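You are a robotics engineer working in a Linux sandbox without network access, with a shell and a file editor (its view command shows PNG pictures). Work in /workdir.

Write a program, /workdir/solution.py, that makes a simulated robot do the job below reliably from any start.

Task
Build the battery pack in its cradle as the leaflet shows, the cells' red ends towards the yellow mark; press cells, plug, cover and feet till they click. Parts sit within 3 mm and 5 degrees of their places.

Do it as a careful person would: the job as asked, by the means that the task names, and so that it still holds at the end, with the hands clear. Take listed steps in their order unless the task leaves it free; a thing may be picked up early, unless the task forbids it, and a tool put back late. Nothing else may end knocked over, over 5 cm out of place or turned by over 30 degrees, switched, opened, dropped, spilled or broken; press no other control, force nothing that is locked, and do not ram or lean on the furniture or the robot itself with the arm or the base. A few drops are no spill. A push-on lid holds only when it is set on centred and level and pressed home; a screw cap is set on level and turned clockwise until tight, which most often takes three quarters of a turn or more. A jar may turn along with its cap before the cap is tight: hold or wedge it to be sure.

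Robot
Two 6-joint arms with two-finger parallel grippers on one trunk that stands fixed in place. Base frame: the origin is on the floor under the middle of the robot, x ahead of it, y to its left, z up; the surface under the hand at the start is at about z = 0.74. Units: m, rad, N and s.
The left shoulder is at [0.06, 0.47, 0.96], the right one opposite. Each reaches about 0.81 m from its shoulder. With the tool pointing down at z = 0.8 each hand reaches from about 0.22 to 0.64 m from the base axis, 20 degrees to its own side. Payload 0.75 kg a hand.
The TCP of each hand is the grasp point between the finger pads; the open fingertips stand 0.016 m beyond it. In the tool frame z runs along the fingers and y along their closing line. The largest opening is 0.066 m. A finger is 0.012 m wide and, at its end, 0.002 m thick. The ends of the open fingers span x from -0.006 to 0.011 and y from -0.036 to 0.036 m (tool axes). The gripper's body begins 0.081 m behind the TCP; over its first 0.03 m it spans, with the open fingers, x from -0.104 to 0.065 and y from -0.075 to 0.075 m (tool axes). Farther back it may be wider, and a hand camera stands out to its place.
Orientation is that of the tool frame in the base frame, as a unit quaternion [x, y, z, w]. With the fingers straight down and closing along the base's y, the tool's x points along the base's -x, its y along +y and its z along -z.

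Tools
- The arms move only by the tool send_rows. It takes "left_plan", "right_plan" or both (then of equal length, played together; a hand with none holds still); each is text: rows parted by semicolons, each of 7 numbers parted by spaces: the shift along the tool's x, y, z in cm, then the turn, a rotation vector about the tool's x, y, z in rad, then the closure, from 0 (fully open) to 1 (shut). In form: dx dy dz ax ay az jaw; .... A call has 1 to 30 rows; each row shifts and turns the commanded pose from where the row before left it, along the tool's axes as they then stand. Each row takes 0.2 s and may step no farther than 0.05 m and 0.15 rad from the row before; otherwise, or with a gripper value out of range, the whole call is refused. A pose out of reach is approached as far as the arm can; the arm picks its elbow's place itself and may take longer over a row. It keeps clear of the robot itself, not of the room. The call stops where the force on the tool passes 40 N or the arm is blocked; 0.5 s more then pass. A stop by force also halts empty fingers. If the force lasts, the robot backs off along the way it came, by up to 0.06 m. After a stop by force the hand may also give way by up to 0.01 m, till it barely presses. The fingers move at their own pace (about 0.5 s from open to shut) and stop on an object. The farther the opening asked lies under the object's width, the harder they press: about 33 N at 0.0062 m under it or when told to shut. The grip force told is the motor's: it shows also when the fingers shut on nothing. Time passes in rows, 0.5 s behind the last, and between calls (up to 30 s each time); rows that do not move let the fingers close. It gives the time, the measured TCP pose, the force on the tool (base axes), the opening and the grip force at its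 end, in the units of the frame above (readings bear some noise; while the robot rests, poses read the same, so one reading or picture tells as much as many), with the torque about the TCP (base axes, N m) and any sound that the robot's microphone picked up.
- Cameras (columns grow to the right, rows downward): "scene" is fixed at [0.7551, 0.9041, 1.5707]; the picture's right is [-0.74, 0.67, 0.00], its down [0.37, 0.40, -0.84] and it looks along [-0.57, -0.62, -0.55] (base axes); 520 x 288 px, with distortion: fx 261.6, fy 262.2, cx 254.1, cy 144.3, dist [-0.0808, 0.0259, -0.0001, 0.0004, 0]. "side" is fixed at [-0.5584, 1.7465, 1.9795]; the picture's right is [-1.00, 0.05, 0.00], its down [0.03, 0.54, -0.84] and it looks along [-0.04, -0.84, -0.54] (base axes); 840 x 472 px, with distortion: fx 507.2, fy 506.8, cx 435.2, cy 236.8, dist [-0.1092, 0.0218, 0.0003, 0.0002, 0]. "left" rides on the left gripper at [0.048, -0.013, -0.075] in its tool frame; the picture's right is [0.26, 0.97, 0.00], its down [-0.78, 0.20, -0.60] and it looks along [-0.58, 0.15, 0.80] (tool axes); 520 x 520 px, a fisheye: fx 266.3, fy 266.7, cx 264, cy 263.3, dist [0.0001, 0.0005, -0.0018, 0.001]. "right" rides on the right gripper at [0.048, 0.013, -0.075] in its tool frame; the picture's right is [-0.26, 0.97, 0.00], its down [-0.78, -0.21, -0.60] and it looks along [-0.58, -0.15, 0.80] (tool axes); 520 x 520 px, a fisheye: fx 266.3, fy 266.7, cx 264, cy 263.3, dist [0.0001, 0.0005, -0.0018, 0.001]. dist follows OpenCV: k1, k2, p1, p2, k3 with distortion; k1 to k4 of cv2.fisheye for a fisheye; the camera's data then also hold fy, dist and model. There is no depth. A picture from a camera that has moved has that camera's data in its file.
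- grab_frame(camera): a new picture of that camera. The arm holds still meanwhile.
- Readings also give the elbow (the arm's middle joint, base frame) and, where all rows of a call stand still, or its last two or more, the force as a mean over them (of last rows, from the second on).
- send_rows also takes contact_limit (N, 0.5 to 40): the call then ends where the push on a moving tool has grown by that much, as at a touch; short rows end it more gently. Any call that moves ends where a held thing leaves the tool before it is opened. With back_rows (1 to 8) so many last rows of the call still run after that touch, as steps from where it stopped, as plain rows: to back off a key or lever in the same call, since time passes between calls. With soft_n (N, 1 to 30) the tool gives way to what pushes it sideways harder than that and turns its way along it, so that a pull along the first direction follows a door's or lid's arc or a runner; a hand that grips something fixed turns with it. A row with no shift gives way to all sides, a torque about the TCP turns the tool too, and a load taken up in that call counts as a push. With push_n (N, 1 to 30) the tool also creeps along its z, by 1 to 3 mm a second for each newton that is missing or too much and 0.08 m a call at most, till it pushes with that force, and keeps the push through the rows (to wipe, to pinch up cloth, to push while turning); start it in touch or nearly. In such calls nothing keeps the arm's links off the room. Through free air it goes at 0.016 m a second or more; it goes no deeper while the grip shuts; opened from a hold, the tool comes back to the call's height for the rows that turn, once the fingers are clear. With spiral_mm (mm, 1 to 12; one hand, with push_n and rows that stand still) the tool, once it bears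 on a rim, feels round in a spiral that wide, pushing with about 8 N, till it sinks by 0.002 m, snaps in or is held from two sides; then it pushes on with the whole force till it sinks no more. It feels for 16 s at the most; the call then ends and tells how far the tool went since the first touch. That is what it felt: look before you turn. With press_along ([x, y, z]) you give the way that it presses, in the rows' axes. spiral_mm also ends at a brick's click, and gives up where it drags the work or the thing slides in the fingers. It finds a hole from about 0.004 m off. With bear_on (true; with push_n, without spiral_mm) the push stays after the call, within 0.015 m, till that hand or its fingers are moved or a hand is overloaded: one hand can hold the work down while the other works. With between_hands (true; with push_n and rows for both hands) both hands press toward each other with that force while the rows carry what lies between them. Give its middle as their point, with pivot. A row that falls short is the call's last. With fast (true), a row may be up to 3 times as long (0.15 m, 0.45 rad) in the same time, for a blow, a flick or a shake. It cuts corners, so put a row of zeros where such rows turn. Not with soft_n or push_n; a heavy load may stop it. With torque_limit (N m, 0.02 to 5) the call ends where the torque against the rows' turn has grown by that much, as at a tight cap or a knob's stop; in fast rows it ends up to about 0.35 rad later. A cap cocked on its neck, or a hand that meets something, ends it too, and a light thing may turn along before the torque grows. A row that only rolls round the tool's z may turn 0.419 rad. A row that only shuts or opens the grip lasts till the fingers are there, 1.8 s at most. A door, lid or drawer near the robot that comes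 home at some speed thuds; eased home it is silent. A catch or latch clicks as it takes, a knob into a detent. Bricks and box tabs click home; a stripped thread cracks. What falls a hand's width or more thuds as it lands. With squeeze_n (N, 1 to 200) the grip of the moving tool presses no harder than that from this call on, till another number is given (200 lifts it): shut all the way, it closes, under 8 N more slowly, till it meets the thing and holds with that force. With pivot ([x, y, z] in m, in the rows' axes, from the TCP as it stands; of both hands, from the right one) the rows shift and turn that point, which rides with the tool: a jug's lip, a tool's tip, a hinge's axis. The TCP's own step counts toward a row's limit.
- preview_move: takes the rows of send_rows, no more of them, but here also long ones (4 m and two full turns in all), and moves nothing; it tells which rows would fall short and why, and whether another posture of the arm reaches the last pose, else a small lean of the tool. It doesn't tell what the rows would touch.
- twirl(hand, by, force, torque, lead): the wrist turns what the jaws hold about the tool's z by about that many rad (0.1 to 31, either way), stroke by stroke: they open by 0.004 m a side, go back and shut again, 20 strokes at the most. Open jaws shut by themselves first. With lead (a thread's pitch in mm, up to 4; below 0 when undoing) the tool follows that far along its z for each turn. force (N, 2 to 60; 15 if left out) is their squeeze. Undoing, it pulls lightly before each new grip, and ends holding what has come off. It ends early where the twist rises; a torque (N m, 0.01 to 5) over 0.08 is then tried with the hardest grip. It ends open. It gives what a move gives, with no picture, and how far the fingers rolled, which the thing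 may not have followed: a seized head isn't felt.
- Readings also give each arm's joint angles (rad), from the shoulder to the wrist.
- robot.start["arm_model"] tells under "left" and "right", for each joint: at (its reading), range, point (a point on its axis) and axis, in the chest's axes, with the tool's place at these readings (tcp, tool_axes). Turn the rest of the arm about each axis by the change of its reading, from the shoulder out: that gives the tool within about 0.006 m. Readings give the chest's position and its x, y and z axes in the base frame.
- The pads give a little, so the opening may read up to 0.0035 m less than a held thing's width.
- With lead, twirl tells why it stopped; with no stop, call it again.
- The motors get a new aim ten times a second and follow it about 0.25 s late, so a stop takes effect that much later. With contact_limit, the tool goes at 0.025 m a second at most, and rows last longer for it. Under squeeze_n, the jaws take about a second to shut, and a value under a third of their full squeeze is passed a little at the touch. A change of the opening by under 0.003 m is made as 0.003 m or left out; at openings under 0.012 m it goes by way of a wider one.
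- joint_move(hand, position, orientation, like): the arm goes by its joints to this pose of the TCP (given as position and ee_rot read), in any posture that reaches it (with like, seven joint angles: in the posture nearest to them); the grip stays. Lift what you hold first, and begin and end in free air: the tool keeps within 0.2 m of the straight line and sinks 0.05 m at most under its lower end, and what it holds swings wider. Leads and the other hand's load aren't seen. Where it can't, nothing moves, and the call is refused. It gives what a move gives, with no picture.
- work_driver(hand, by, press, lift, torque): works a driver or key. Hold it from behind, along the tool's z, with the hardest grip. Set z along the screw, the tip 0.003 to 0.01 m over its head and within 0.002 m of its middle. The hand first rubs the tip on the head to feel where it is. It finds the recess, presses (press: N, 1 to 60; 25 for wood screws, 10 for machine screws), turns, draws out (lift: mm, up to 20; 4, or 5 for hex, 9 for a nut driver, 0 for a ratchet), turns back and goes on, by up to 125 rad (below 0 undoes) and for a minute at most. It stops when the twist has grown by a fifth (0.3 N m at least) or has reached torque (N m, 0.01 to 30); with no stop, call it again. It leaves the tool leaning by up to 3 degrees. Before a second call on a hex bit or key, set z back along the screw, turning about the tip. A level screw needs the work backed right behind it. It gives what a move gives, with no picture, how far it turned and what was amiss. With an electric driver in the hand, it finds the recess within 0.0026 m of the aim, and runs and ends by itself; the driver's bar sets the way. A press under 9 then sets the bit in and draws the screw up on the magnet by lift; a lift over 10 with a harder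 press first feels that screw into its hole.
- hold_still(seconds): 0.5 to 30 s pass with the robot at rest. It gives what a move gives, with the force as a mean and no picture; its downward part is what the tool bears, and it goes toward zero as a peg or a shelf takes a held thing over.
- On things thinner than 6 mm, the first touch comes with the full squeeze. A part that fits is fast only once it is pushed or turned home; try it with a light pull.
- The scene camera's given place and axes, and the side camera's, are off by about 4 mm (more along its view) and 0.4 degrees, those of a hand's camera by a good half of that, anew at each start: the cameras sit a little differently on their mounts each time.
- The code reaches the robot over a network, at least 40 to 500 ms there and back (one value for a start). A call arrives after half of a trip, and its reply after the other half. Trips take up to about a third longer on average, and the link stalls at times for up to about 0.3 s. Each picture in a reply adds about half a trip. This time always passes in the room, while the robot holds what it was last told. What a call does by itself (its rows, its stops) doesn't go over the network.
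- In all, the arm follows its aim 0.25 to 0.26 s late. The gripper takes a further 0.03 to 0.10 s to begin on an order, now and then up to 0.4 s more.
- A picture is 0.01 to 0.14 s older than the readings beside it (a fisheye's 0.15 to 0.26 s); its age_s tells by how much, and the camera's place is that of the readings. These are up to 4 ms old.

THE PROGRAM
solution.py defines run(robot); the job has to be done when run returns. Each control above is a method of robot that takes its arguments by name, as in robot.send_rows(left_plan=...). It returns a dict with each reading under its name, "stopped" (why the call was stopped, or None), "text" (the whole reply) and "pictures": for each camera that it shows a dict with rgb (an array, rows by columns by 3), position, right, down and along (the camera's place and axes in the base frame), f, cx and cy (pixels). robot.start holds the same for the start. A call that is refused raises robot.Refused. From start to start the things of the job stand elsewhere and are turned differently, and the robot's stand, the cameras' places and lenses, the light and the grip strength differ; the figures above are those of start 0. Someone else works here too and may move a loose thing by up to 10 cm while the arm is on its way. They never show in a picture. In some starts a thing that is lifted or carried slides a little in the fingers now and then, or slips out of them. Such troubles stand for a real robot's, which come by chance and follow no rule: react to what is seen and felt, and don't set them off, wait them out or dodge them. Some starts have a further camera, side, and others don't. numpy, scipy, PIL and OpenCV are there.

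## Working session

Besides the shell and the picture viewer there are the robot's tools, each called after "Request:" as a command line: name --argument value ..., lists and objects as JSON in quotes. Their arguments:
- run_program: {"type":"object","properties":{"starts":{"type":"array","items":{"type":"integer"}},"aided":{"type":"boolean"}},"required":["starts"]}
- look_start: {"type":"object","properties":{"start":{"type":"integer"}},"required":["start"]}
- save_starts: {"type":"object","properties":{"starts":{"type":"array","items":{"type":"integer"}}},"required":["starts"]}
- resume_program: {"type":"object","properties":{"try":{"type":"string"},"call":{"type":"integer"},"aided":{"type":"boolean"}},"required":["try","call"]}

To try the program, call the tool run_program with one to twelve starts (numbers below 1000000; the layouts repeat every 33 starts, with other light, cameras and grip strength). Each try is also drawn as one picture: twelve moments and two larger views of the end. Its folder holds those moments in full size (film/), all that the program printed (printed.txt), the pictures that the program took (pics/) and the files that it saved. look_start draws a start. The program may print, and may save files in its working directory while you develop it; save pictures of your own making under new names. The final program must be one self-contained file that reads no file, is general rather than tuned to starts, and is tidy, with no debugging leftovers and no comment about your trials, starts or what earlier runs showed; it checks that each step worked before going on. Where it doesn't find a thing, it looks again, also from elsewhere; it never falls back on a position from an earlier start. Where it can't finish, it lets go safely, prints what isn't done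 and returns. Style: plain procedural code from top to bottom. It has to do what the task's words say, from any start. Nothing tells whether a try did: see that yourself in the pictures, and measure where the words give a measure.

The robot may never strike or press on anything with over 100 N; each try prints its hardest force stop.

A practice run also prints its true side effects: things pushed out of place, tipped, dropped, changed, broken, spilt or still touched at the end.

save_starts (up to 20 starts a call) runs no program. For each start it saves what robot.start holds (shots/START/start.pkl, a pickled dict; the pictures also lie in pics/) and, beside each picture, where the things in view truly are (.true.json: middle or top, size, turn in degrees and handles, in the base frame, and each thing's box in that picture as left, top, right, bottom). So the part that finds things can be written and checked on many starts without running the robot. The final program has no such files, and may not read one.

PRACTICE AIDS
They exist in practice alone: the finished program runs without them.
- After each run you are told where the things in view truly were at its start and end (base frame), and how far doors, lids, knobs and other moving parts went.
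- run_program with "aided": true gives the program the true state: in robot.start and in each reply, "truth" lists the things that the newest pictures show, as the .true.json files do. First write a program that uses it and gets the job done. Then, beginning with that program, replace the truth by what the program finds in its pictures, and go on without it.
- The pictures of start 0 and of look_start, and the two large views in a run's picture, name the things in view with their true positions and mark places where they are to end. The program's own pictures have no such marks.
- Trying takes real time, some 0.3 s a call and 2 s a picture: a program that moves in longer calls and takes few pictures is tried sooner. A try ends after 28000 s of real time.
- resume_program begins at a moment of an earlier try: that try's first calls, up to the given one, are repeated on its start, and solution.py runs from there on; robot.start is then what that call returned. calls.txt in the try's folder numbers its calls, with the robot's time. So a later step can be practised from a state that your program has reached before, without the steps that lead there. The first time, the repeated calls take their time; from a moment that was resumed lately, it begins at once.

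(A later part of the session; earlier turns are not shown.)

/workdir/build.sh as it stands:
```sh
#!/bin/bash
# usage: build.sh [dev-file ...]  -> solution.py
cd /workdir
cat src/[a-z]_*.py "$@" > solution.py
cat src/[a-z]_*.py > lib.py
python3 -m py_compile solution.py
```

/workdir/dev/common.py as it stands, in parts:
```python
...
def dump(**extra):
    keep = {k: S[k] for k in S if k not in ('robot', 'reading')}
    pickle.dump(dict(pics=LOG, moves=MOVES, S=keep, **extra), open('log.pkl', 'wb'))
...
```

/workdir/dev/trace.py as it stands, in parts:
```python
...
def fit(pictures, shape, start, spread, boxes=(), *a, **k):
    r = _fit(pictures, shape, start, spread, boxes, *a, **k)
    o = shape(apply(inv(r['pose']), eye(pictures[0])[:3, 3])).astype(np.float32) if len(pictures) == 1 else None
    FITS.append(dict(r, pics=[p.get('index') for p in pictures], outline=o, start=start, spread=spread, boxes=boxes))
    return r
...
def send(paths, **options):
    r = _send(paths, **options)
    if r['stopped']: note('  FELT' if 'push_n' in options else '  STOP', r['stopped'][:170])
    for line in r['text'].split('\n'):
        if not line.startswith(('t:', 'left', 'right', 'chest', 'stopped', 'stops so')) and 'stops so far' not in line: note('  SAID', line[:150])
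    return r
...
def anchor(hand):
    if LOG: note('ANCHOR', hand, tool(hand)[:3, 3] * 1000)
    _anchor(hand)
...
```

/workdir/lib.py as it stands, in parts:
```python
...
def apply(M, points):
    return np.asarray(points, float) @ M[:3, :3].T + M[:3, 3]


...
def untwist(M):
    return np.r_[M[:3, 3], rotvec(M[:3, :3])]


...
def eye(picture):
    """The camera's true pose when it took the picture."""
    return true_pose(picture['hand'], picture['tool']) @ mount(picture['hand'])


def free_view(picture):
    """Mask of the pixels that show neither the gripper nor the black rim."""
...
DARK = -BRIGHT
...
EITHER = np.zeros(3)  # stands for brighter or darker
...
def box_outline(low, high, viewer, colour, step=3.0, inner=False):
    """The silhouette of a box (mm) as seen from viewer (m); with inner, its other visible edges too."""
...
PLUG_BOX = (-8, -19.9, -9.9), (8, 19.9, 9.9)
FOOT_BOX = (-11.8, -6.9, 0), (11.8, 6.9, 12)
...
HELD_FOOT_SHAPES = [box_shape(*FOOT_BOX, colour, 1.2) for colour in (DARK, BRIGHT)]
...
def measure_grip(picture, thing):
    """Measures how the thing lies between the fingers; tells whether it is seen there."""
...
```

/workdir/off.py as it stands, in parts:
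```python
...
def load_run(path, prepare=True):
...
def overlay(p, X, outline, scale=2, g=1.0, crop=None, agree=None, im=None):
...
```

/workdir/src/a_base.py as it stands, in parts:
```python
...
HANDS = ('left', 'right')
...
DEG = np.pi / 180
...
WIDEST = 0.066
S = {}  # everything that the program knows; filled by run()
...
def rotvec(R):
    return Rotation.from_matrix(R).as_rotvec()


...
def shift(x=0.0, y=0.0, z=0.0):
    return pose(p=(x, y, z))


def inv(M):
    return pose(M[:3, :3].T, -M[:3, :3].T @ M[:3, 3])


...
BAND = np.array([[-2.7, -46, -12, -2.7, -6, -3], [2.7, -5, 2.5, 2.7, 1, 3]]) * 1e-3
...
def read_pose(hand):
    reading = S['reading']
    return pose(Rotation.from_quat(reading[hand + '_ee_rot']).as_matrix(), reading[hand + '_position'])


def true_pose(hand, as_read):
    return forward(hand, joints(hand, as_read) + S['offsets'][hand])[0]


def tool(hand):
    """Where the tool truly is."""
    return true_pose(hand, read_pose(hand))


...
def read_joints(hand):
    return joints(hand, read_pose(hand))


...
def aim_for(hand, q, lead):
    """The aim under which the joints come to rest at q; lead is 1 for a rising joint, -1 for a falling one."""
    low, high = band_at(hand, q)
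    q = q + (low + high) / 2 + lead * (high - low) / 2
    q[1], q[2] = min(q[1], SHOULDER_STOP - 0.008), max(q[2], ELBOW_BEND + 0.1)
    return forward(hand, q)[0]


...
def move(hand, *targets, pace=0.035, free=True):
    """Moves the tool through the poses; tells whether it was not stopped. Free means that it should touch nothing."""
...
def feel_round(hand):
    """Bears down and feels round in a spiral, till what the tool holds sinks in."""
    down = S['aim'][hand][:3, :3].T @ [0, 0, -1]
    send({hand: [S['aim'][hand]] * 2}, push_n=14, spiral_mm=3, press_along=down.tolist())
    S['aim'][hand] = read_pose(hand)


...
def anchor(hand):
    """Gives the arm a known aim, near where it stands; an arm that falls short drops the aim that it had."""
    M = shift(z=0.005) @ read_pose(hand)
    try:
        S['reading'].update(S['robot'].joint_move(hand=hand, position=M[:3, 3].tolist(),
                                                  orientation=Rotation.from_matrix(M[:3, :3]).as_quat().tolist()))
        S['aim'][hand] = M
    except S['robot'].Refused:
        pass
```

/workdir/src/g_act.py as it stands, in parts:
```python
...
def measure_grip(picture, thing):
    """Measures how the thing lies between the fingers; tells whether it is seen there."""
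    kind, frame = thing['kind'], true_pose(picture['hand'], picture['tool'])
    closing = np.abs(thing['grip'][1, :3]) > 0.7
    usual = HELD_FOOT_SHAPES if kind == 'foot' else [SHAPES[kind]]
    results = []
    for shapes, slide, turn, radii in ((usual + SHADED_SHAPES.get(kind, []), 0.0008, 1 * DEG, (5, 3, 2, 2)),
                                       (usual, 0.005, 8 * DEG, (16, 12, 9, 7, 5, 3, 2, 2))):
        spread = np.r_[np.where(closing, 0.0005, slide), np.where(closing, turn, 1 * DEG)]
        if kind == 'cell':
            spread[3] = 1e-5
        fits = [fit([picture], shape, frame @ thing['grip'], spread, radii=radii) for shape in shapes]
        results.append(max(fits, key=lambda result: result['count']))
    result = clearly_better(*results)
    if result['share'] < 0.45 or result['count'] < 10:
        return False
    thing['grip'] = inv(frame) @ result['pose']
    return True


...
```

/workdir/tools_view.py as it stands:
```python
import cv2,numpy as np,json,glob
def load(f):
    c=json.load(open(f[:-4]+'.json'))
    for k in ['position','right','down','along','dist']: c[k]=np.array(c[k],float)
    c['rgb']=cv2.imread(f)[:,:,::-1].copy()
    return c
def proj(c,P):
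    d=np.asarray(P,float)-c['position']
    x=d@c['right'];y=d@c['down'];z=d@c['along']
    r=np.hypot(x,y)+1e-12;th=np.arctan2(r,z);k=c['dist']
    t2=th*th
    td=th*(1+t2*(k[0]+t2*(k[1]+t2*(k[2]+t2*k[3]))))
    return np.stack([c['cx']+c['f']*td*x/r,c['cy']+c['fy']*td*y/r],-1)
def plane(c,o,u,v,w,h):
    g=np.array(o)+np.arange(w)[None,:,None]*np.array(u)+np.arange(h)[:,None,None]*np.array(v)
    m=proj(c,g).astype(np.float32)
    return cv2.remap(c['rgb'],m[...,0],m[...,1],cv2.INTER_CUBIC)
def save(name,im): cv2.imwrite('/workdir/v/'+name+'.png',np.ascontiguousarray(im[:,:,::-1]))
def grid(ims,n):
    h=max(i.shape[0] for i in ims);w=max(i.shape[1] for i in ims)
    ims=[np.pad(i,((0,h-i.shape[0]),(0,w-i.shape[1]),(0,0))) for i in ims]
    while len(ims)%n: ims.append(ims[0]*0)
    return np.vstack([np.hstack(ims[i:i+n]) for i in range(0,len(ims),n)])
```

View /workdir/v/a.png

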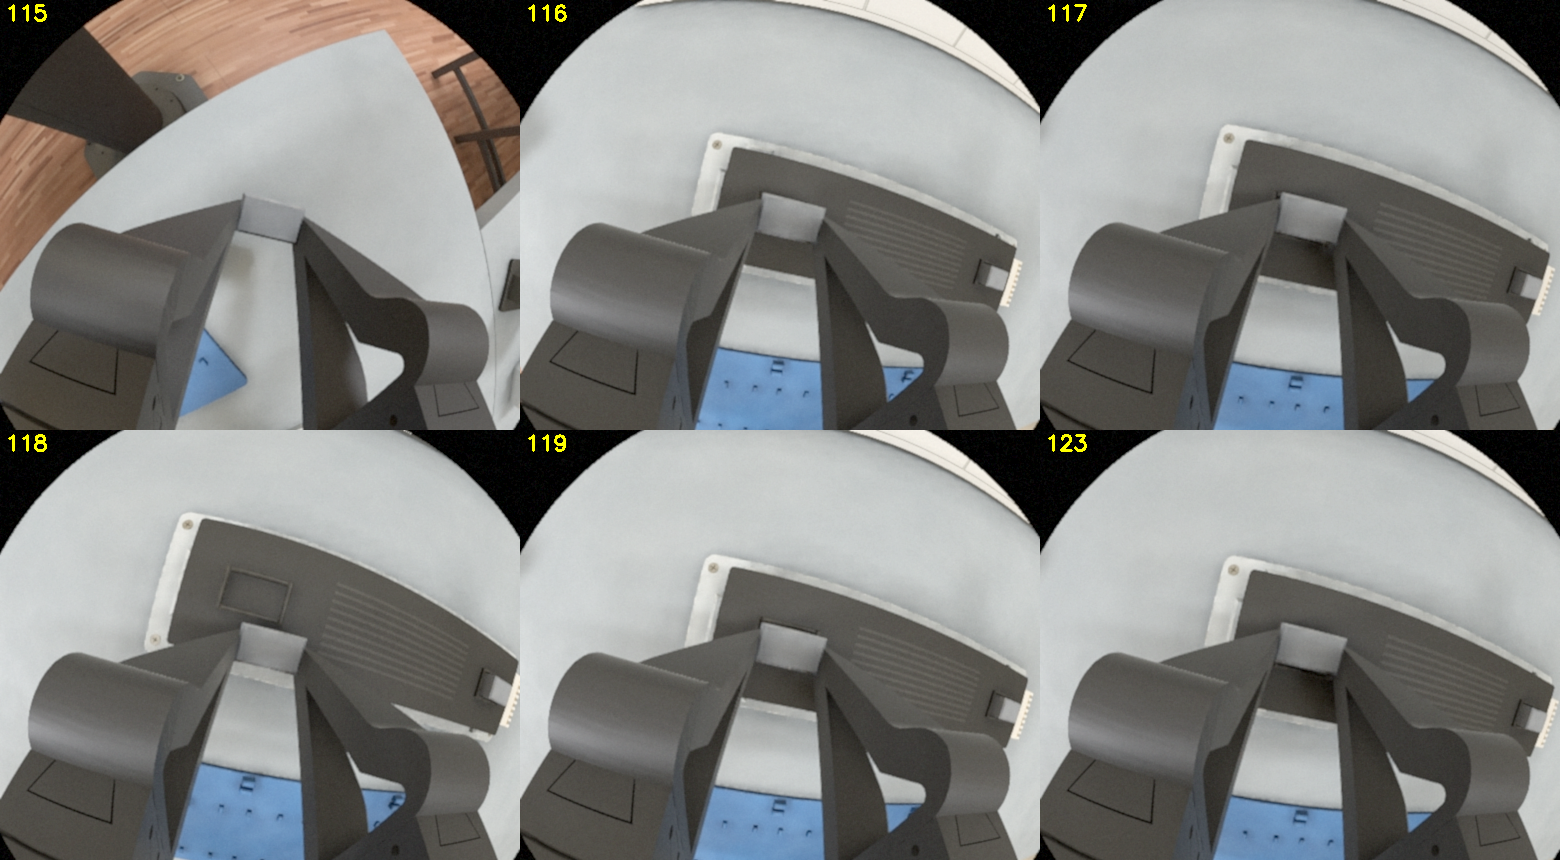

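```bash
cd /workdir && cat ttruth.py; ls dev; cat > dev/anch.py <<'EOF'


np.set_printoptions(linewidth=200, suppress=True, precision=1)
def run(robot):
    S.clear()
    S.update(robot=robot, reading=dict(robot.start), sightings=[], failed=[], clicks=0, slipped=False, goal={})
    for key in ('offsets', 'mount'):
        S[key] = {hand: np.zeros(6) for hand in HANDS}
    S['aim'] = {hand: read_pose(hand) for hand in HANDS}
    S['band'] = {hand: BAND.copy() for hand in HANDS}
    S['jaw'] = {'left': 0, 'right': WIDEST}
    hand = 'left'
    print(robot.start['text'])
    def say(tag): print(tag, S['reading']['t'], read_pose(hand)[:3, 3] * 1000, rotvec(read_pose(hand)[:3, :3] @ R0.T) / DEG, S['reading'][hand + '_wrist_force'])
    R0 = read_pose(hand)[:3, :3]
    say('start')
    S['reading'].update(robot.hold_still(seconds=0.5)); say('still')
    M = aim_for(hand, read_joints(hand), np.zeros(6))
    print('aim', M[:3, 3] * 1000)
    r = robot.joint_move(hand=hand, position=M[:3, 3].tolist(), orientation=Rotation.from_matrix(M[:3, :3]).as_quat().tolist())
    print(r['text'])
    S['reading'].update(r); S['aim'][hand] = M
    say('anchored')
    goal = shift(z=0.01) @ tool(hand)
    print('goal', goal[:3, 3] * 1000)
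    move(hand, goal, pace=0.012, free=False)
    say('raised')
EOF
cat src/a_base.py dev/anch.py > solution.py
```

```text
"""./py ttruth.py run name [from] [to]: truth of a thing over pictures (only changes)"""
import pickle,sys,numpy as np
d=pickle.load(open(sys.argv[1]+'/log.pkl','rb')); a=int(sys.argv[3]) if len(sys.argv)>3 else 0; b=int(sys.argv[4]) if len(sys.argv)>4 else 999
last=None
for i,p in enumerate(d['pics']):
    if a<=i<=b and p.get('truth'):
        t=[(np.round(np.array(x.get('centre',x.get('middle')))*1000,1).tolist(),x.get('yaw')) for x in p['truth'] if sys.argv[2] in x['name']]
        if t and t!=last: print(i,round(p['t']),t); last=t
close.py
common.py
joint.py
miss.py
press.py
probe.py
survey.py
trace.py
```

Request:
resume_program --try "021_start63" --call 500

```text
start 63: the program ran to its end; ended at 988 s after 3 calls; force stops 0; side effects: pack foot is still touched; picture: runs/023_start63/film.png
truly, at the start (base frame, m): battery shell middle [0.498, 0.171, 0.747], turned -8.0 degrees; protection board middle [0.439, -0.045, 0.753], turned -89.0 degrees; battery cell middle [0.621, 0.1, 0.749], turned -48.0 degrees; battery cell middle [0.426, -0.169, 0.753], turned -99.0 degrees; battery cell middle [0.529, -0.027, 0.755], turned 134.0 degrees; battery cell middle [0.473, -0.139, 0.749], turned 86.0 degrees; battery cell middle [0.394, -0.066, 0.753], turned -131.0 degrees; battery cell middle [0.709, -0.3, 0.749], turned 109.0 degrees; plug block middle [0.496, -0.323, 0.748], turned 105.0 degrees; battery cover middle [0.505, -0.261, 0.75], turned 1.0 degrees; rubber foot middle [0.506, -0.419, 0.746], turned 63.0 degrees; rubber foot middle [0.607, -0.199, 0.746], turned -121.0 degrees; cell holder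 middle [0.4, -0.045, 0.745], turned -89.0 degrees; dusty fan middle [0.497, -0.52, 0.746], turned -78.0 degrees
truly, at the end (base frame, m): battery shell middle [0.541, -0.051, 0.753], turned -90.0 degrees; protection board middle [0.542, -0.041, 0.758], turned -90.0 degrees; battery cell middle [0.556, 0.028, 0.759], turned -90.0 degrees; battery cell middle [0.527, -0.042, 0.759], turned -90.0 degrees; battery cell middle [0.556, -0.112, 0.758], turned -90.0 degrees; battery cell middle [0.556, -0.042, 0.758], turned -91.0 degrees; battery cell middle [0.527, -0.112, 0.758], turned -89.0 degrees; battery cell middle [0.527, 0.028, 0.759], turned -91.0 degrees; plug block middle [0.542, -0.161, 0.759], turned -90.0 degrees; battery cover middle [0.541, -0.042, 0.763], turned 90.0 degrees; rubber foot middle [0.541, -0.12, 0.777], turned -90.0 degrees; rubber foot middle [0.54, 0.037, 0.787], turned 91.0 degrees; cell holder middle [0.399, -0.046, 0.745], turned -89.0 degrees; leaflet middle [0.804, -0.013, 0.873], turned -82.0 degrees; laptop drive middle [0.542, 0.325, 0.795], turned -125.0 degrees; drive holder middle [0.542, 0.325, 0.753], turned -125.0 degrees
t: 983.3
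left_position: [0.5301, 0.033, 0.7911]
left_ee_rot: [0.972, 0.053, 0.228, -0.002]
left_wrist_force: [21.3, -12.4, 11.6]
left_mean force: [2.2, -1.29, 11.44]
left_wrist_torque: [0.14, 0.12, 0.2]
left_gripper_width: 0.0228
left_grasp_force: 26.5
left_joint angles: [0.86, 1.093, 0.0, 0.733, -0.419, 1.063, -2.016]
left_elbow: [0.2521, 0.2471, 1.045]
right_position: [0.2653, -0.4436, 0.9828]
right_ee_rot: [-0.005, 1.0, -0.006, 0.001]
right_wrist_force: [2.2, 0.2, -0.4]
right_mean force: [2.51, 0.46, -0.48]
right_wrist_torque: [0.03, -0.02, 0.02]
right_gripper_width: 0.066
right_grasp_force: 0.1
right_joint angles: [0.14, -0.475, 0.0, 2.286, -0.014, 1.33, 0.133]
right_elbow: [-0.023, -0.4819, 1.254]
left joints allow a turn about the tool's z of: [1.047, -5.061]
the left tool went since the first touch: [-0.0023, -0.0013, 0.0001]
chest position: [-0.0001, 0.0001, 0.96]
chest axes: [[1.0, 0.0, 0.0], [0.0, 1.0, 0.0], [0.0, 0.0, 1.0]]
start 983.3 [530.1  33.  791.1] [0. 0. 0.] [21.3, -12.4, 11.6]
still 984.7 [530.1  33.  790.9] [ 0.  -0.1 -0.1] [19.4, -12.6, 10.7]
aim [534.2  28.  812.1]
t: 985.9
left_position: [0.5305, 0.0331, 0.791]
left_ee_rot: [0.972, 0.051, 0.229, -0.002]
left_wrist_force: [10.0, -11.4, 1.8]
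left_wrist_torque: [0.21, 0.23, 0.15]
left_gripper_width: 0.0228
left_grasp_force: 25.8
left_joint angles: [0.859, 1.091, 0.0, 0.735, -0.419, 1.059, -2.018]
left_elbow: [0.252, 0.2478, 1.046]
right_position: [0.2653, -0.4437, 0.9828]
right_ee_rot: [-0.004, 1.0, -0.006, 0.001]
right_wrist_force: [1.9, 0.8, 0.2]
right_wrist_torque: [0.03, -0.02, 0.03]
right_gripper_width: 0.066
right_grasp_force: 0.0
right_joint angles: [0.14, -0.475, 0.0, 2.286, -0.014, 1.33, 0.133]
right_elbow: [-0.023, -0.4819, 1.254]
chest position: [-0.0002, 0.0001, 0.96]
chest axes: [[1.0, 0.0, 0.0001], [0.0, 1.0, 0.0], [-0.0001, 0.0, 1.0]]
anchored 985.9 [530.5  33.1 791. ] [ 0.1 -0.1 -0.2] [10.0, -11.4, 1.8]
goal [530.5  33.1 801. ]
raised 987.3 [530.1  33.6 799.2] [-0.   0.2 -0. ] [-0.2, 1.3, -6.3]
```

```bash
cd /workdir && python3 - <<'EOF'
import re
p='src/a_base.py'; s=open(p).read()
s=s.replace('''    send({hand: [S['aim'][hand]] * 2}, push_n=14, spiral_mm=3, press_along=down.tolist())
    S['aim'][hand] = read_pose(hand)
''','''    send({hand: [S['aim'][hand]] * 2}, push_n=14, spiral_mm=3, press_along=down.tolist())
    anchor(hand)
''')
s=s.replace('''    """Gives the arm a known aim, near where it stands; an arm that falls short drops the aim that it had."""
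    M = shift(z=0.005) @ read_pose(hand)
''','''    """Gives the arm a known aim that holds it where it stands; an arm that falls short or seeks drops its aim."""
    M = aim_for(hand, read_joints(hand), np.zeros(6))
''')
s=s.replace('''    except S['robot'].Refused:
        pass
''','''    except S['robot'].Refused:
        S['aim'][hand] = read_pose(hand)
''')
open(p,'w').write(s)
EOF
./build.sh dev/trace.py
cat > theld.py <<'EOF'
"""collects held pictures of a kind from runs -> held_KIND.pkl : list of sequences"""
from off import *
import sys
kind = sys.argv[1]; out = []
for run in sorted(glob.glob('runs/02[1-9]_start*') + glob.glob('runs/019_start*') + glob.glob('runs/0[3-9]*_start*')):
    try: d = load_run(run, False)
    except Exception as e: continue
    notes = [l for l in open(run + '/notes.txt')]
    cur = None; k = None
    for l in notes:
        i = int(l.split('|')[1].split(']')[0]); w = l.split('] ', 1)[1].split()
        if w[0] == 'PLAN': k = w[1]; cur = None
        if w[0] == 'grip' and k == kind:
            p = d['pics'][i]
            if cur is None:
                th = [t for t in p['things'] if t['kind'] == kind and 'grip' in t and not t['placed']]
                fr = true_pose(p['hand'], p['tool'])
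                f0 = [f for f in d['fits'] if f['pics'] == [i]][0]
                cur = dict(run=run[5:], grip=inv(fr) @ f0['start'], pics=[], S={k_: S[k_] for k_ in ('offsets', 'mount')}); out.append(cur)
            cur['pics'].append({k_: v for k_, v in p.items() if k_ != 'things'})
pickle.dump(out, open(f'held_{kind}.pkl', 'wb'))
print(len(out), sum(len(c['pics']) for c in out))
EOF
./py theld.py foot; ./py theld.py plug
```

```text
40 193
34 85
```

```bash
cd /workdir && cat > t1.py <<'EOF'
from off import *
import sys
kind = sys.argv[1]
D = pickle.load(open(f'held_{kind}.pkl', 'rb'))
ims = []
sel = eval(sys.argv[2])
for n in sel:
    c = D[n]; S.update(c['S'])
    for p in c['pics'][:3:2]:
        p['smooth'] = cv2.GaussianBlur(p['rgb'].astype(np.float32), (0, 0), 0.7); p['free'] = free_view(p)
        X = true_pose(p['hand'], p['tool']) @ c['grip']
        box = FOOT_BOX if kind == 'foot' else PLUG_BOX
        o = box_outline(*box, apply(inv(X), eye(p)[:3, 3]), DARK, 2.5, True)
        im = overlay(p, X, o, 2 if kind == 'plug' else 3, 0.7, crop=130 if kind == 'plug' else 86).copy()
        cv2.putText(im, f"{n} {c['run'][:3]}_{c['run'][9:]} {p['index']}", (3, 14), 0, 0.5, (255, 255, 0), 1)
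        ims.append(im)
save('a', grid(ims, 6))
EOF
./py t1.py foot 'range(22,37)'
```

```text
(no output)
```

View /workdir/v/a.png

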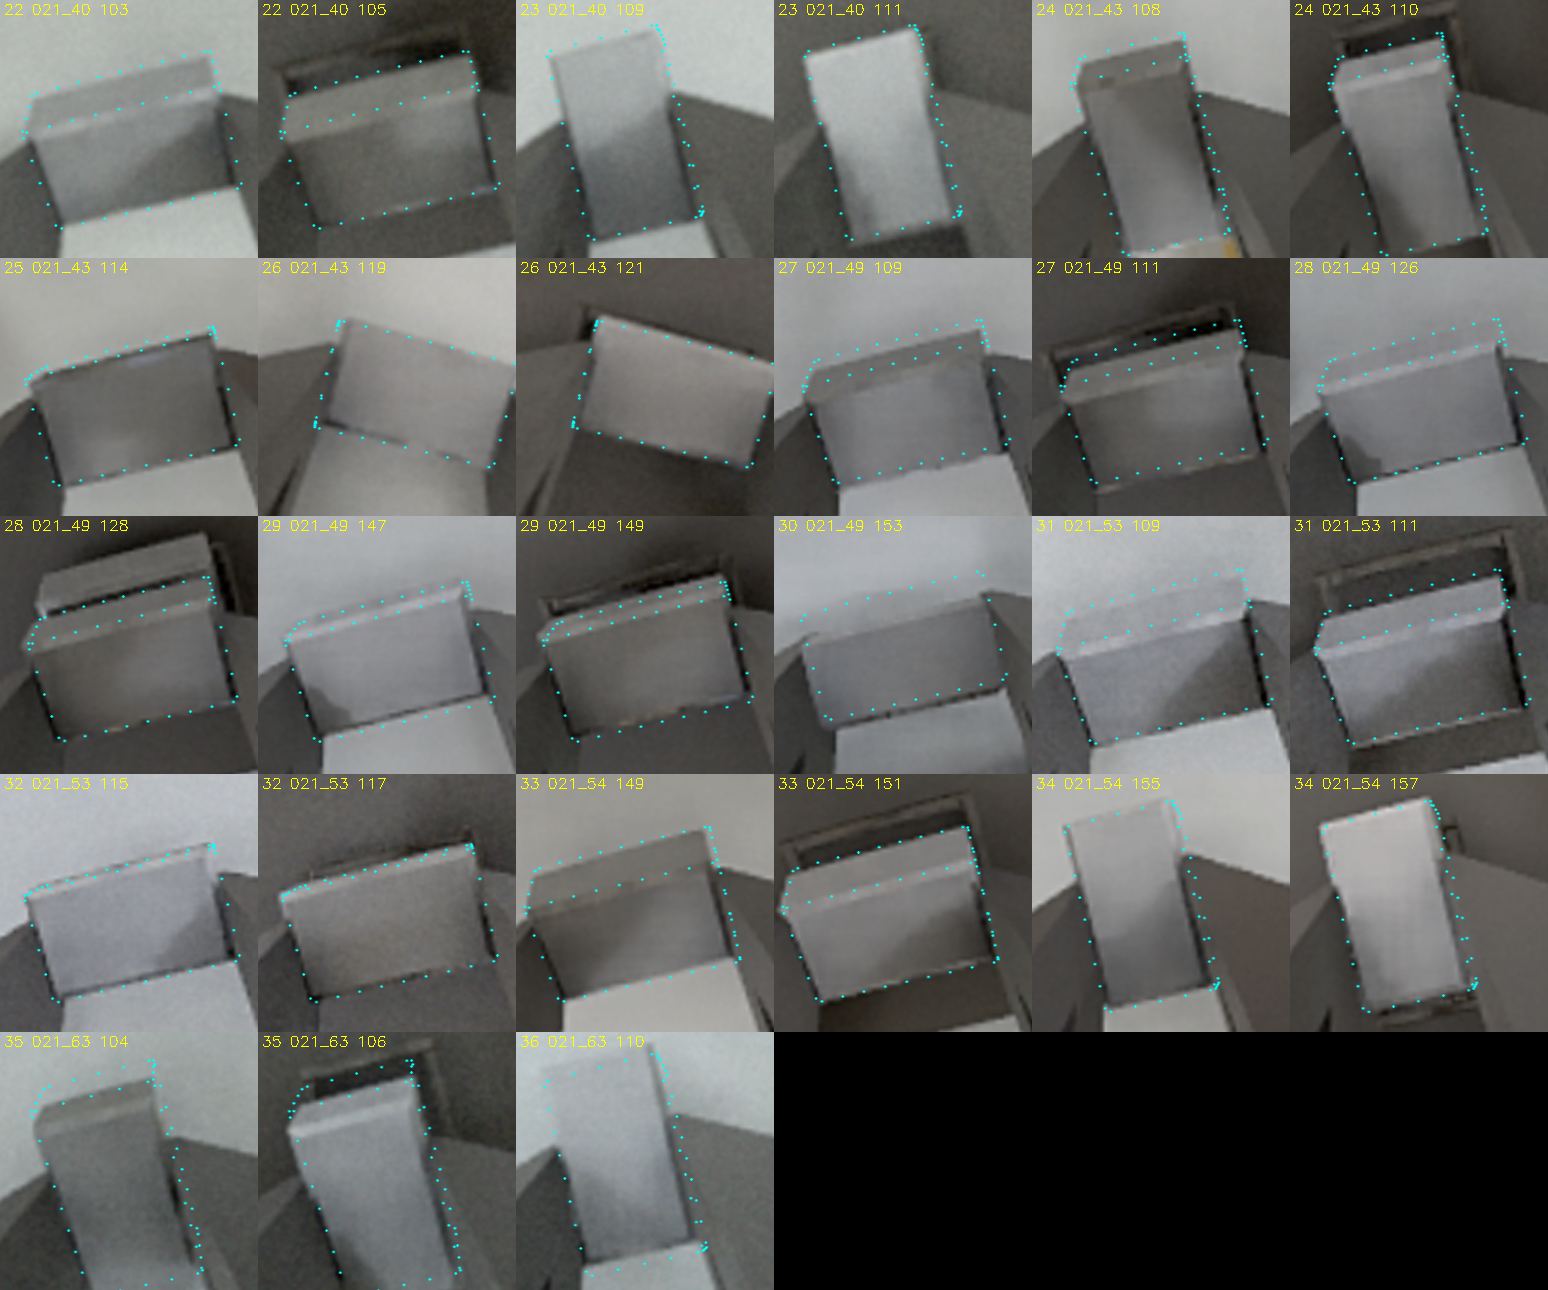

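```bash
cd /workdir && cat > t2.py <<'EOF'
from off import *
import sys
kind = 'foot'
D = pickle.load(open(f'held_{kind}.pkl', 'rb'))
def both(box, step): return lambda v: box_outline(*box, v, EITHER, step, True)
def sil(box, step, c=EITHER): return lambda v: box_outline(*box, v, c, step)
def chamfered(v):
    return np.vstack([box_outline(*FOOT_BOX, v, EITHER, 1.2)])
V = {'old': HELD_FOOT_SHAPES, 'sil': [sil(FOOT_BOX, 1.2)], 'both': [both(FOOT_BOX, 1.2)]}
tot = {k: [] for k in V}
for n, c in enumerate(D):
    S.update(c['S'])
    P = c['pics'][:3]
    for p in P: p['smooth'] = cv2.GaussianBlur(p['rgb'].astype(np.float32), (0, 0), 0.7); p['free'] = free_view(p)
    line = f"{n:2} {c['run'][:3]}_{c['run'][9:]:3}"
    for name, shapes in V.items():
        HELD_FOOT_SHAPES[:] if False else None
        lib.HELD_FOOT_SHAPES = shapes
        th = dict(kind=kind, grip=c['grip']); out = []
        for p in P:
            ok = measure_grip(p, th)
            d = untwist(inv(c['grip']) @ th['grip']) * [1000, 1000, 1000, 57, 57, 57]
            ax = 0 if abs(c['grip'][1, 1]) > 0.7 else 1
            out.append((d[ax], d[2], d[4 - ax], ok))
        line += ' | ' + ' '.join(f"{a:4.1f},{b:4.1f}{'' if ok else '!'}" for a, b, r, ok in out).ljust(31)
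        tot[name].append(np.ptp(np.array(out)[:, :2], axis=0))
    print(line)
for k, v in tot.items(): print(k, np.mean(v, 0), np.percentile(v, 90, 0))
EOF
./py t2.py
```

```text
 0 019_0   |  1.0,-0.2  1.1,-0.1  1.0, 0.1   |  1.0,-0.2  1.2,-0.5  1.1,-0.2   |  1.9,-1.1  1.5,-0.8  1.4,-0.3  
 1 019_0   | -0.9,-0.2 -0.6,-0.6 -0.6,-0.3   | -0.9,-0.2 -0.7,-0.7 -0.7,-0.4   |  0.0, 0.0! -0.3,-0.2 -0.3, 0.0 
 2 019_11  |  1.4,-0.2  1.6,-0.7  1.5,-0.2   |  1.4,-0.2  1.6,-0.5  1.5,-0.0   |  1.3,-0.2  1.6,-0.4  1.5, 0.2  
 3 019_11  | -2.2, 0.5 -2.2, 0.7             | -2.2, 0.5 -2.2, 0.7             | -3.4,-4.0 -3.4,-3.8            
 4 019_11  | -1.2, 1.1 -1.3, 1.2 -1.1, 1.7   | -1.2, 1.1 -1.3, 1.2 -1.1, 1.7   | -1.2, 1.8 -1.3, 2.4 -1.1, 3.0  
 5 019_12  |  2.1, 0.4  1.5, 0.5  1.3, 0.9   |  2.1, 0.4  1.5, 0.5  1.3, 0.9   |  2.3,-0.1  1.7,-0.0  1.5, 0.3  
 6 019_12  |  0.8, 0.1  0.9, 0.4  0.8, 0.4   |  0.8, 0.1  0.9, 0.4  0.8, 0.4   |  0.8, 0.1  0.9, 0.4  0.8, 0.5  
 7 019_14  | -3.2,-1.8 -3.0,-1.3 -2.8,-0.8   | -3.2,-1.8 -3.0,-1.3 -2.8,-0.8   | -4.5,-6.6 -3.3,-3.3 -3.3,-3.5  
 8 019_14  |  2.9,-1.7  3.4,-1.6             |  2.9,-1.7  2.8,-1.8             |  3.8,-2.7  3.6,-2.5            
 9 019_14  |  1.8, 0.0  2.6, 1.5  2.5, 1.7   |  1.8, 0.0  2.6, 1.5  2.5, 1.7   |  1.1, 6.8  2.6, 2.0  2.5, 2.1  
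10 019_14  | -1.1,-0.1 -1.3,-0.3             | -1.1,-0.1 -1.3,-0.3             | -0.7, 4.9 -0.7, 5.1            
11 019_14  |  0.6, 0.1  0.6, 0.1  0.7,-0.3   |  0.6, 0.1  0.8,-0.6  0.9,-0.7   |  0.8,-0.5  1.9,-3.9  1.9,-3.9  
12 019_8   |  0.8, 0.5  0.7, 0.3  0.7, 0.5   |  0.8, 0.5  0.7, 0.3  0.7, 0.5   |  0.8, 0.6  0.7, 0.7  0.7, 0.9  
13 019_8   |  1.0, 0.1  1.1, 0.2             |  1.0, 0.1  1.1, 0.2             |  1.0, 0.5 -0.0, 7.3            
14 019_8   | -0.2, 0.3 -0.4, 0.1 -0.4, 0.1   | -0.2, 0.3 -0.4, 0.1 -0.4, 0.1   | -0.1, 0.7 -0.4, 0.9 -0.4, 1.0  
15 019_8   | -0.8, 0.3 -0.8, 0.1 -0.8, 0.1   | -0.8, 0.3 -0.8, 0.1 -0.8, 0.1   | -0.8, 0.9 -0.8, 0.9 -0.8, 0.8  
16 019_8   | -1.4, 0.3 -1.1,-0.0 -1.3,-0.4   | -1.4, 0.3 -1.1,-0.0 -1.3,-0.4   | -1.4, 0.6 -1.2, 0.5 -1.3, 0.2  
17 019_8   | -0.9, 0.0 -1.0,-0.1 -1.0, 0.0   | -0.9, 0.0 -1.0,-0.1 -1.0, 0.0   | -0.9, 0.4 -1.0, 0.5 -1.0, 0.6  
18 019_8   | -1.5, 0.1 -1.4,-0.2 -1.5,-0.4   | -1.5, 0.1 -1.4,-0.2 -1.5,-0.4   | -1.5, 0.5 -1.4, 0.0 -1.5,-0.8  
19 021_35  |  0.9,-3.2  1.1,-3.3  1.1,-3.2   |  0.9,-3.2  1.1,-3.3  1.1,-3.2   | -0.0,-0.3  0.2,-0.8  0.2,-1.7  
20 021_35  |  2.0,-1.5  1.9,-1.2             |  2.0,-1.5  1.9,-1.2             |  2.0,-1.7  2.0,-1.5            
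21 021_35  |  0.6,-1.6  0.2,-1.0  0.0,-0.3   |  0.6,-1.6  0.2,-1.0  0.0,-0.3   |  0.2,-0.7 -0.0,-0.1 -0.1, 0.4  
22 021_40  | -1.6,-1.9 -1.4,-1.5 -1.2,-0.9   | -1.6,-1.9 -1.4,-1.5 -1.2,-0.9   | -2.8,-6.3 -1.7,-3.3 -1.6,-3.2  
23 021_40  |  0.5,-0.1  0.6, 0.1  0.5, 0.2   |  0.5,-0.1  0.6, 0.1  0.5, 0.2   |  0.5,-0.1  0.4,-2.1  0.4,-1.9  
24 021_43  |  1.7,-3.2  1.6,-3.0  1.5,-2.8   |  0.8, 0.1  0.7, 0.5  0.8,-0.2   |  1.5,-2.5  1.4,-2.4  1.3,-1.8  
25 021_43  | -0.7,-0.1 -0.7,-0.1             | -0.7,-0.1 -0.7,-0.1             | -0.7,-0.2 -0.7,-0.4            
26 021_43  |  0.1, 0.2  0.2, 0.7  0.3, 1.0   |  0.1, 0.1  0.2, 0.6  0.3, 1.0   |  0.1, 0.1  0.2, 0.6  0.3, 1.0  
27 021_49  |  1.3, 0.1  1.2, 0.5  1.1, 0.8   |  1.3, 0.1  1.2, 0.6  1.1, 0.9   |  1.3, 0.1  1.2, 0.6  1.1, 1.0  
28 021_49  |  0.3, 0.2 -0.4, 2.7 -0.4, 2.9   |  4.2,-3.7  4.2,-3.7 -0.5, 3.4   |  5.6,-9.1  5.6,-9.1  5.7,-9.3  
29 021_49  | -0.7, 0.1 -0.8, 0.1 -1.0, 0.5   |  1.0,-0.5 -0.8,-0.0 -0.9, 0.2   |  0.9, 0.2 -1.4, 5.0 -1.5, 5.1  
30 021_49  |  0.5, 0.0  0.6, 0.1             |  0.0, 0.0!  0.6, 0.1            |  0.0, 0.0!  0.6, 0.1           
31 021_53  | -0.8,-0.1 -1.0, 0.1 -1.0,-0.0   | -0.8,-0.1 -0.8, 0.6 -0.9, 0.2   | -0.8, 0.0 -0.9,-0.2 -1.1,-0.9  
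32 021_53  |  0.5, 0.7  0.1,-2.5  0.0,-2.7   |  0.5, 0.7  0.2, 0.8  0.2, 0.9   |  0.5, 0.7  0.3, 0.3  0.2,-0.1  
33 021_54  |  1.1,-1.1  0.9,-0.6  0.6,-0.2   |  1.1,-1.1  0.9,-0.6  0.6,-0.2   |  1.5,-2.5  1.1,-1.6  1.0,-1.4  
34 021_54  |  0.3, 0.2  0.3, 0.6  0.2, 0.9   |  0.3, 0.2  0.3, 0.6  0.2, 0.9   |  0.4, 0.2  0.2, 0.7  0.2, 0.9  
35 021_63  |  1.9, 1.0  2.0, 0.9  1.9, 1.4   |  1.9, 1.0  1.9, 1.5  1.8, 1.7   |  1.9, 0.8  1.9, 1.5  1.7, 1.9  
36 021_63  |  0.9, 1.6  0.9, 1.5             |  0.9, 1.6  0.9, 1.5             |  0.9, 2.1  0.9, 2.0            
37 021_63  | -1.2,-0.2 -0.8, 4.7 -0.8, 4.8   | -1.2,-0.2 -0.8, 4.7 -0.8, 4.8   | -1.2,-0.2 -0.8, 4.6 -0.8, 4.8  
38 021_63  | -0.8,-0.5 -0.6, 4.9 -0.6, 5.2   | -0.8,-0.5 -0.6, 4.9 -0.6, 5.2   | -0.8,-0.5 -0.6, 4.8 -0.6, 5.2  
39 021_63  | -1.2,-3.0 -0.9,-0.2 -0.9,-0.2   | -1.2,-3.0 -0.9,-0.2 -0.9,-0.2   | -1.2,-3.1 -0.2,-0.0 -0.3, 5.3  
old [0.25 0.89] [0.5  2.72]
sil [0.39 0.97] [0.64 1.8 ]
both [0.42 1.61] [1.13 4.91]
```

```bash
cd /workdir && python3 - <<'EOF'
p='src/g_act.py'; s=open(p).read()
s=s.replace('''        if kind == 'cell':
            spread[3] = 1e-5
        fits = [fit([picture], shape, frame @ thing['grip'], spread, radii=radii) for shape in shapes]
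''','''        if kind == 'cell':
            spread[3] = 1e-5
        if kind == 'foot':  # its outline tells little about how deep it sits between the fingers
            spread[np.abs(thing['grip'][2, :3]).argmax()] = 0.0002
        fits = [fit([picture], shape, frame @ thing['grip'], spread, radii=radii) for shape in shapes]
''')
open(p,'w').write(s)
EOF
./build.sh dev/trace.py; sed -i "s/, 'both': \[both(FOOT_BOX, 1.2)\]//; s/out.append((d\[ax\], d\[2\], d\[4 - ax\], ok))/out.append((d[ax], d[4 - ax], d[2], ok))/" t2.py; ./py t2.py
```

```text
 0 019_0   |  1.3, 0.2  1.1, 0.2  1.1, 0.1   |  1.3, 0.2  1.1, 0.1  1.1, 0.0  
 1 019_0   | -0.9, 1.5 -0.7, 2.0 -0.7, 2.1   | -0.8, 0.9 -0.5, 1.3 -0.6, 1.3  
 2 019_11  |  1.3,-0.2  1.5,-0.2  1.5,-0.3   |  1.3,-0.2  1.5,-0.1  1.5,-0.3  
 3 019_11  | -1.8,-0.0 -2.2,-0.7             | -1.8,-0.0 -2.2,-0.7            
 4 019_11  | -1.9, 2.2 -2.5, 1.8 -2.5, 1.8   | -1.9, 2.2 -2.5, 1.8 -2.5, 1.8  
 5 019_12  |  2.2, 5.9  1.7, 5.3  1.6, 4.7   |  2.2, 5.9  1.7, 5.3  1.6, 4.7  
 6 019_12  |  0.8,-0.4  0.8,-1.0  0.7,-1.0   |  0.8,-0.4  0.8,-1.0  0.7,-1.0  
 7 019_14  | -2.6,-7.7 -2.6,-7.2 -2.6,-6.3   | -2.6,-7.7 -2.6,-7.2 -2.6,-6.3  
 8 019_14  |  1.3, 8.7  1.9, 4.0             |  1.3, 8.7  1.2, 8.5            
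 9 019_14  |  1.8, 0.0  2.8, 5.3  2.8, 5.3   |  1.8, 0.0  2.8, 5.3  2.8, 5.3  
10 019_14  | -1.1,-0.2 -1.2,-0.6             | -1.1,-0.2 -1.2,-0.6            
11 019_14  |  0.6, 0.1  0.6, 0.1  0.6, 0.7   |  1.1,10.4  0.8, 4.7  0.8, 4.5  
12 019_8   |  0.9,-0.1  0.8,-0.2  0.8,-0.3   |  0.9,-0.1  0.8,-0.2  0.8,-0.3  
13 019_8   |  1.1, 0.0  1.1,-0.0             |  1.1, 0.0  1.1,-0.0            
14 019_8   | -0.2, 0.7 -0.4, 0.3 -0.4, 0.2   | -0.2, 0.7 -0.4, 0.3 -0.4, 0.2  
15 019_8   | -0.8, 0.9 -0.8, 0.5 -0.8, 0.4   | -0.8, 0.9 -0.8, 0.5 -0.8, 0.4  
16 019_8   | -1.4, 0.7 -1.1, 0.0 -1.3,-0.7   | -1.4, 0.7 -1.1, 0.0 -1.3,-0.7  
17 019_8   | -0.9, 0.0 -1.0,-0.1 -1.0,-0.3   | -0.9, 0.0 -1.0,-0.1 -1.0,-0.3  
18 019_8   | -1.5, 0.2 -1.4,-0.5 -1.4,-0.4   | -1.5, 0.2 -1.4,-0.5 -1.4,-0.4  
19 021_35  | -0.1,-0.3  0.1,-0.5  0.1,-0.7   | -0.1,-0.3  0.1,-0.5  0.1,-0.7  
20 021_35  |  1.6, 5.3  1.6, 4.8             |  1.6, 5.3  1.6, 4.8            
21 021_35  |  0.2,-0.0 -0.1,-0.4 -0.1,-0.6   |  0.2,-0.0 -0.1,-0.4 -0.1,-0.6  
22 021_40  | -1.0,-7.7 -1.0,-7.3 -0.9,-7.2   | -1.0,-7.7 -1.0,-7.3 -0.9,-7.2  
23 021_40  |  0.5, 0.1  0.5, 0.1  0.5, 0.2   |  0.5, 0.1  0.5, 0.1  0.5, 0.2  
24 021_43  |  0.9, 0.2  0.8, 0.2  0.8, 0.1   |  0.9, 0.1  0.8, 0.3  0.7, 0.3  
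25 021_43  | -0.7,-0.2 -0.7,-0.3             | -0.7,-0.2 -0.7,-0.3            
26 021_43  |  0.1,-0.1  0.2,-0.1  0.3,-0.1   |  0.1,-0.1  0.2,-0.1  0.3,-0.1  
27 021_49  |  1.3, 0.3  1.3,-0.1  1.3,-0.4   |  1.3, 0.3  1.3,-0.1  1.3,-0.4  
28 021_49  |  0.4,-0.1  0.2, 3.4  0.3, 3.3   |  0.4,-0.1  0.3, 4.3  0.3, 4.0  
29 021_49  | -0.7,-0.2 -0.8,-0.4 -0.9,-0.5   |  0.9, 8.2 -0.8,-0.7 -0.8,-0.7  
30 021_49  |  0.5,-0.2  0.6,-0.2             |  1.5,-0.7  1.6,-0.7            
31 021_53  | -0.8,-0.4 -1.0,-0.3 -1.0,-0.5   | -0.8,-0.4 -1.0, 0.3 -0.9,-0.1  
32 021_53  |  0.5, 1.3  0.2, 0.9  0.2, 0.6   |  0.4, 1.3  0.2, 1.1  0.2, 0.9  
33 021_54  |  0.8, 7.4  0.7, 6.6  0.6, 6.0   |  0.8, 7.4  0.7, 6.6  0.6, 6.1  
34 021_54  |  0.3, 0.1  0.4, 0.1  0.4, 0.1   |  0.3, 0.1  0.4, 0.1  0.4, 0.1  
35 021_63  |  2.0, 0.3  2.0, 0.2  2.0, 0.0   |  2.0, 0.3  2.0, 0.3  2.0, 0.1  
36 021_63  |  1.0, 0.3  1.0, 0.4             |  1.0, 0.3  1.0, 0.4            
37 021_63  | -1.2, 0.3 -0.6, 0.1 -0.6, 0.2   | -1.2, 0.3 -0.6, 0.1 -0.6, 0.2  
38 021_63  | -0.1, 3.6  0.3, 4.7  0.4, 7.9   | -0.1, 3.6  0.3, 4.7  0.4, 7.9  
39 021_63  | -1.3,-0.6 -0.8,-0.8 -0.7,-0.7   | -1.3,-0.6 -0.8,-0.8 -0.7,-0.7  
old [0.23 0.85] [0.59 1.62]
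sil [0.26 1.11] [0.59 4.31]
```

```bash
cd /workdir && grep -n "INSPECT\|PLAN plug\|SURVEY\|PUT" runs/021_start60/notes.txt | sed -n 1,60p | cut -c1-200; ./py ttruth.py runs/021_start60 plug
```

```text
1:[56|11] SURVEY 1116112
51:[228|32] PUT shell True
72:[271|38] PUT cell True
94:[307|44] PUT cell True
115:[341|50] PUT cell True
136:[373|56] PUT cell True
157:[412|62] PUT cell True
165:[467|73] SURVEY 1116112
197:[553|84] PUT cell True
217:[586|90] PUT board True
218:[600|92] INSPECT False []
219:[619|100] SURVEY 1116112
220:[641|102] INSPECT False []
221:[660|110] SURVEY 1116112
222:[683|112] INSPECT False []
223:[702|120] SURVEY 1116112
224:[724|122] INSPECT False []
225:[744|130] SURVEY 1116112
226:[763|132] INSPECT True [array([ 1., -0.,  0.])]
227:[763|132] PLAN plug right spot cost 11.7 lean 0 0 from [ 358.6 -124.   746.8] to [ 465.  -105.   748.2]
237:[801|139] INSPECT True [array([ 1.,  0., -0.])]
238:[801|139] PLAN plug right spot cost 12.0 lean 32 39 from [ 464.1 -109.6  749.8] to [ 435.  -105.   752.5]
245:[843|150] SURVEY 1116112
247:[864|152] INSPECT True [array([ 1.,  0., -0.])]
248:[864|152] PLAN plug right spot cost 12.0 lean 38 33 from [ 466.9 -110.4  750.1] to [ 450.  -120.   752.4]
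0 3 [([357.0, -127.0, 748.0], -105.0)]
15 94 [([357.0, -127.0, 748.0], -105.0), ([592.0, 569.0, 746.0], -90.0)]
17 116 [([357.0, -127.0, 748.0], -105.0)]
20 135 [([357.0, -127.0, 748.0], -105.0), ([592.0, 569.0, 746.0], -90.0)]
21 144 [([357.0, -127.0, 748.0], -105.0)]
27 198 [([357.0, -127.0, 748.0], -105.0), ([592.0, 569.0, 746.0], -90.0)]
30 211 [([357.0, -127.0, 748.0], -105.0)]
33 236 [([357.0, -127.0, 748.0], -105.0), ([592.0, 569.0, 746.0], -90.0)]
36 257 [([357.0, -127.0, 748.0], -105.0)]
46 318 [([357.0, -127.0, 748.0], -105.0), ([592.0, 569.0, 746.0], -90.0)]
48 329 [([357.0, -127.0, 748.0], -105.0)]
135 778 [([359.0, -122.0, 779.0], 80.0)]
136 782 [([463.0, -105.0, 769.0], 55.0)]
137 792 [([462.0, -107.0, 748.0], -180.0)]
142 818 [([463.0, -109.0, 777.0], -151.0)]
143 833 [([464.0, -108.0, 748.0], -180.0)]
155 884 [([466.0, -104.0, 776.0], -102.0)]
156 895 [([440.0, -119.0, 778.0], -176.0)]
157 904 [([438.0, -119.0, 750.0], -175.0)]
```

```bash
cd /workdir && cat > t1.py <<'EOF'
from off import *
import sys
kind = sys.argv[1]
D = pickle.load(open(f'held_{kind}.pkl', 'rb'))
ims = []
sel = eval(sys.argv[2])
for n in sel:
    c = D[n]; S.update(c['S'])
    for p in c['pics'][:3:2]:
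        p['smooth'] = cv2.GaussianBlur(p['rgb'].astype(np.float32), (0, 0), 0.7); p['free'] = free_view(p)
        X = true_pose(p['hand'], p['tool']) @ c['grip']
        box = FOOT_BOX if kind == 'foot' else PLUG_BOX
        o = box_outline(*box, apply(inv(X), eye(p)[:3, 3]), DARK, 2.5, True)
        im = overlay(p, X, o, 2 if kind == 'plug' else 4, 0.7, crop=130 if kind == 'plug' else 90).copy()
        cv2.putText(im, f"{n} {c['run'][:3]}_{c['run'][9:]} {p['index']}", (3, 14), 0, 0.5, (255, 255, 0), 1)
        ims.append(im)
save('a', grid(ims, 4))
EOF
./py t1.py foot '[5,7,9,20,22,33]'
```

```text
(no output)
```

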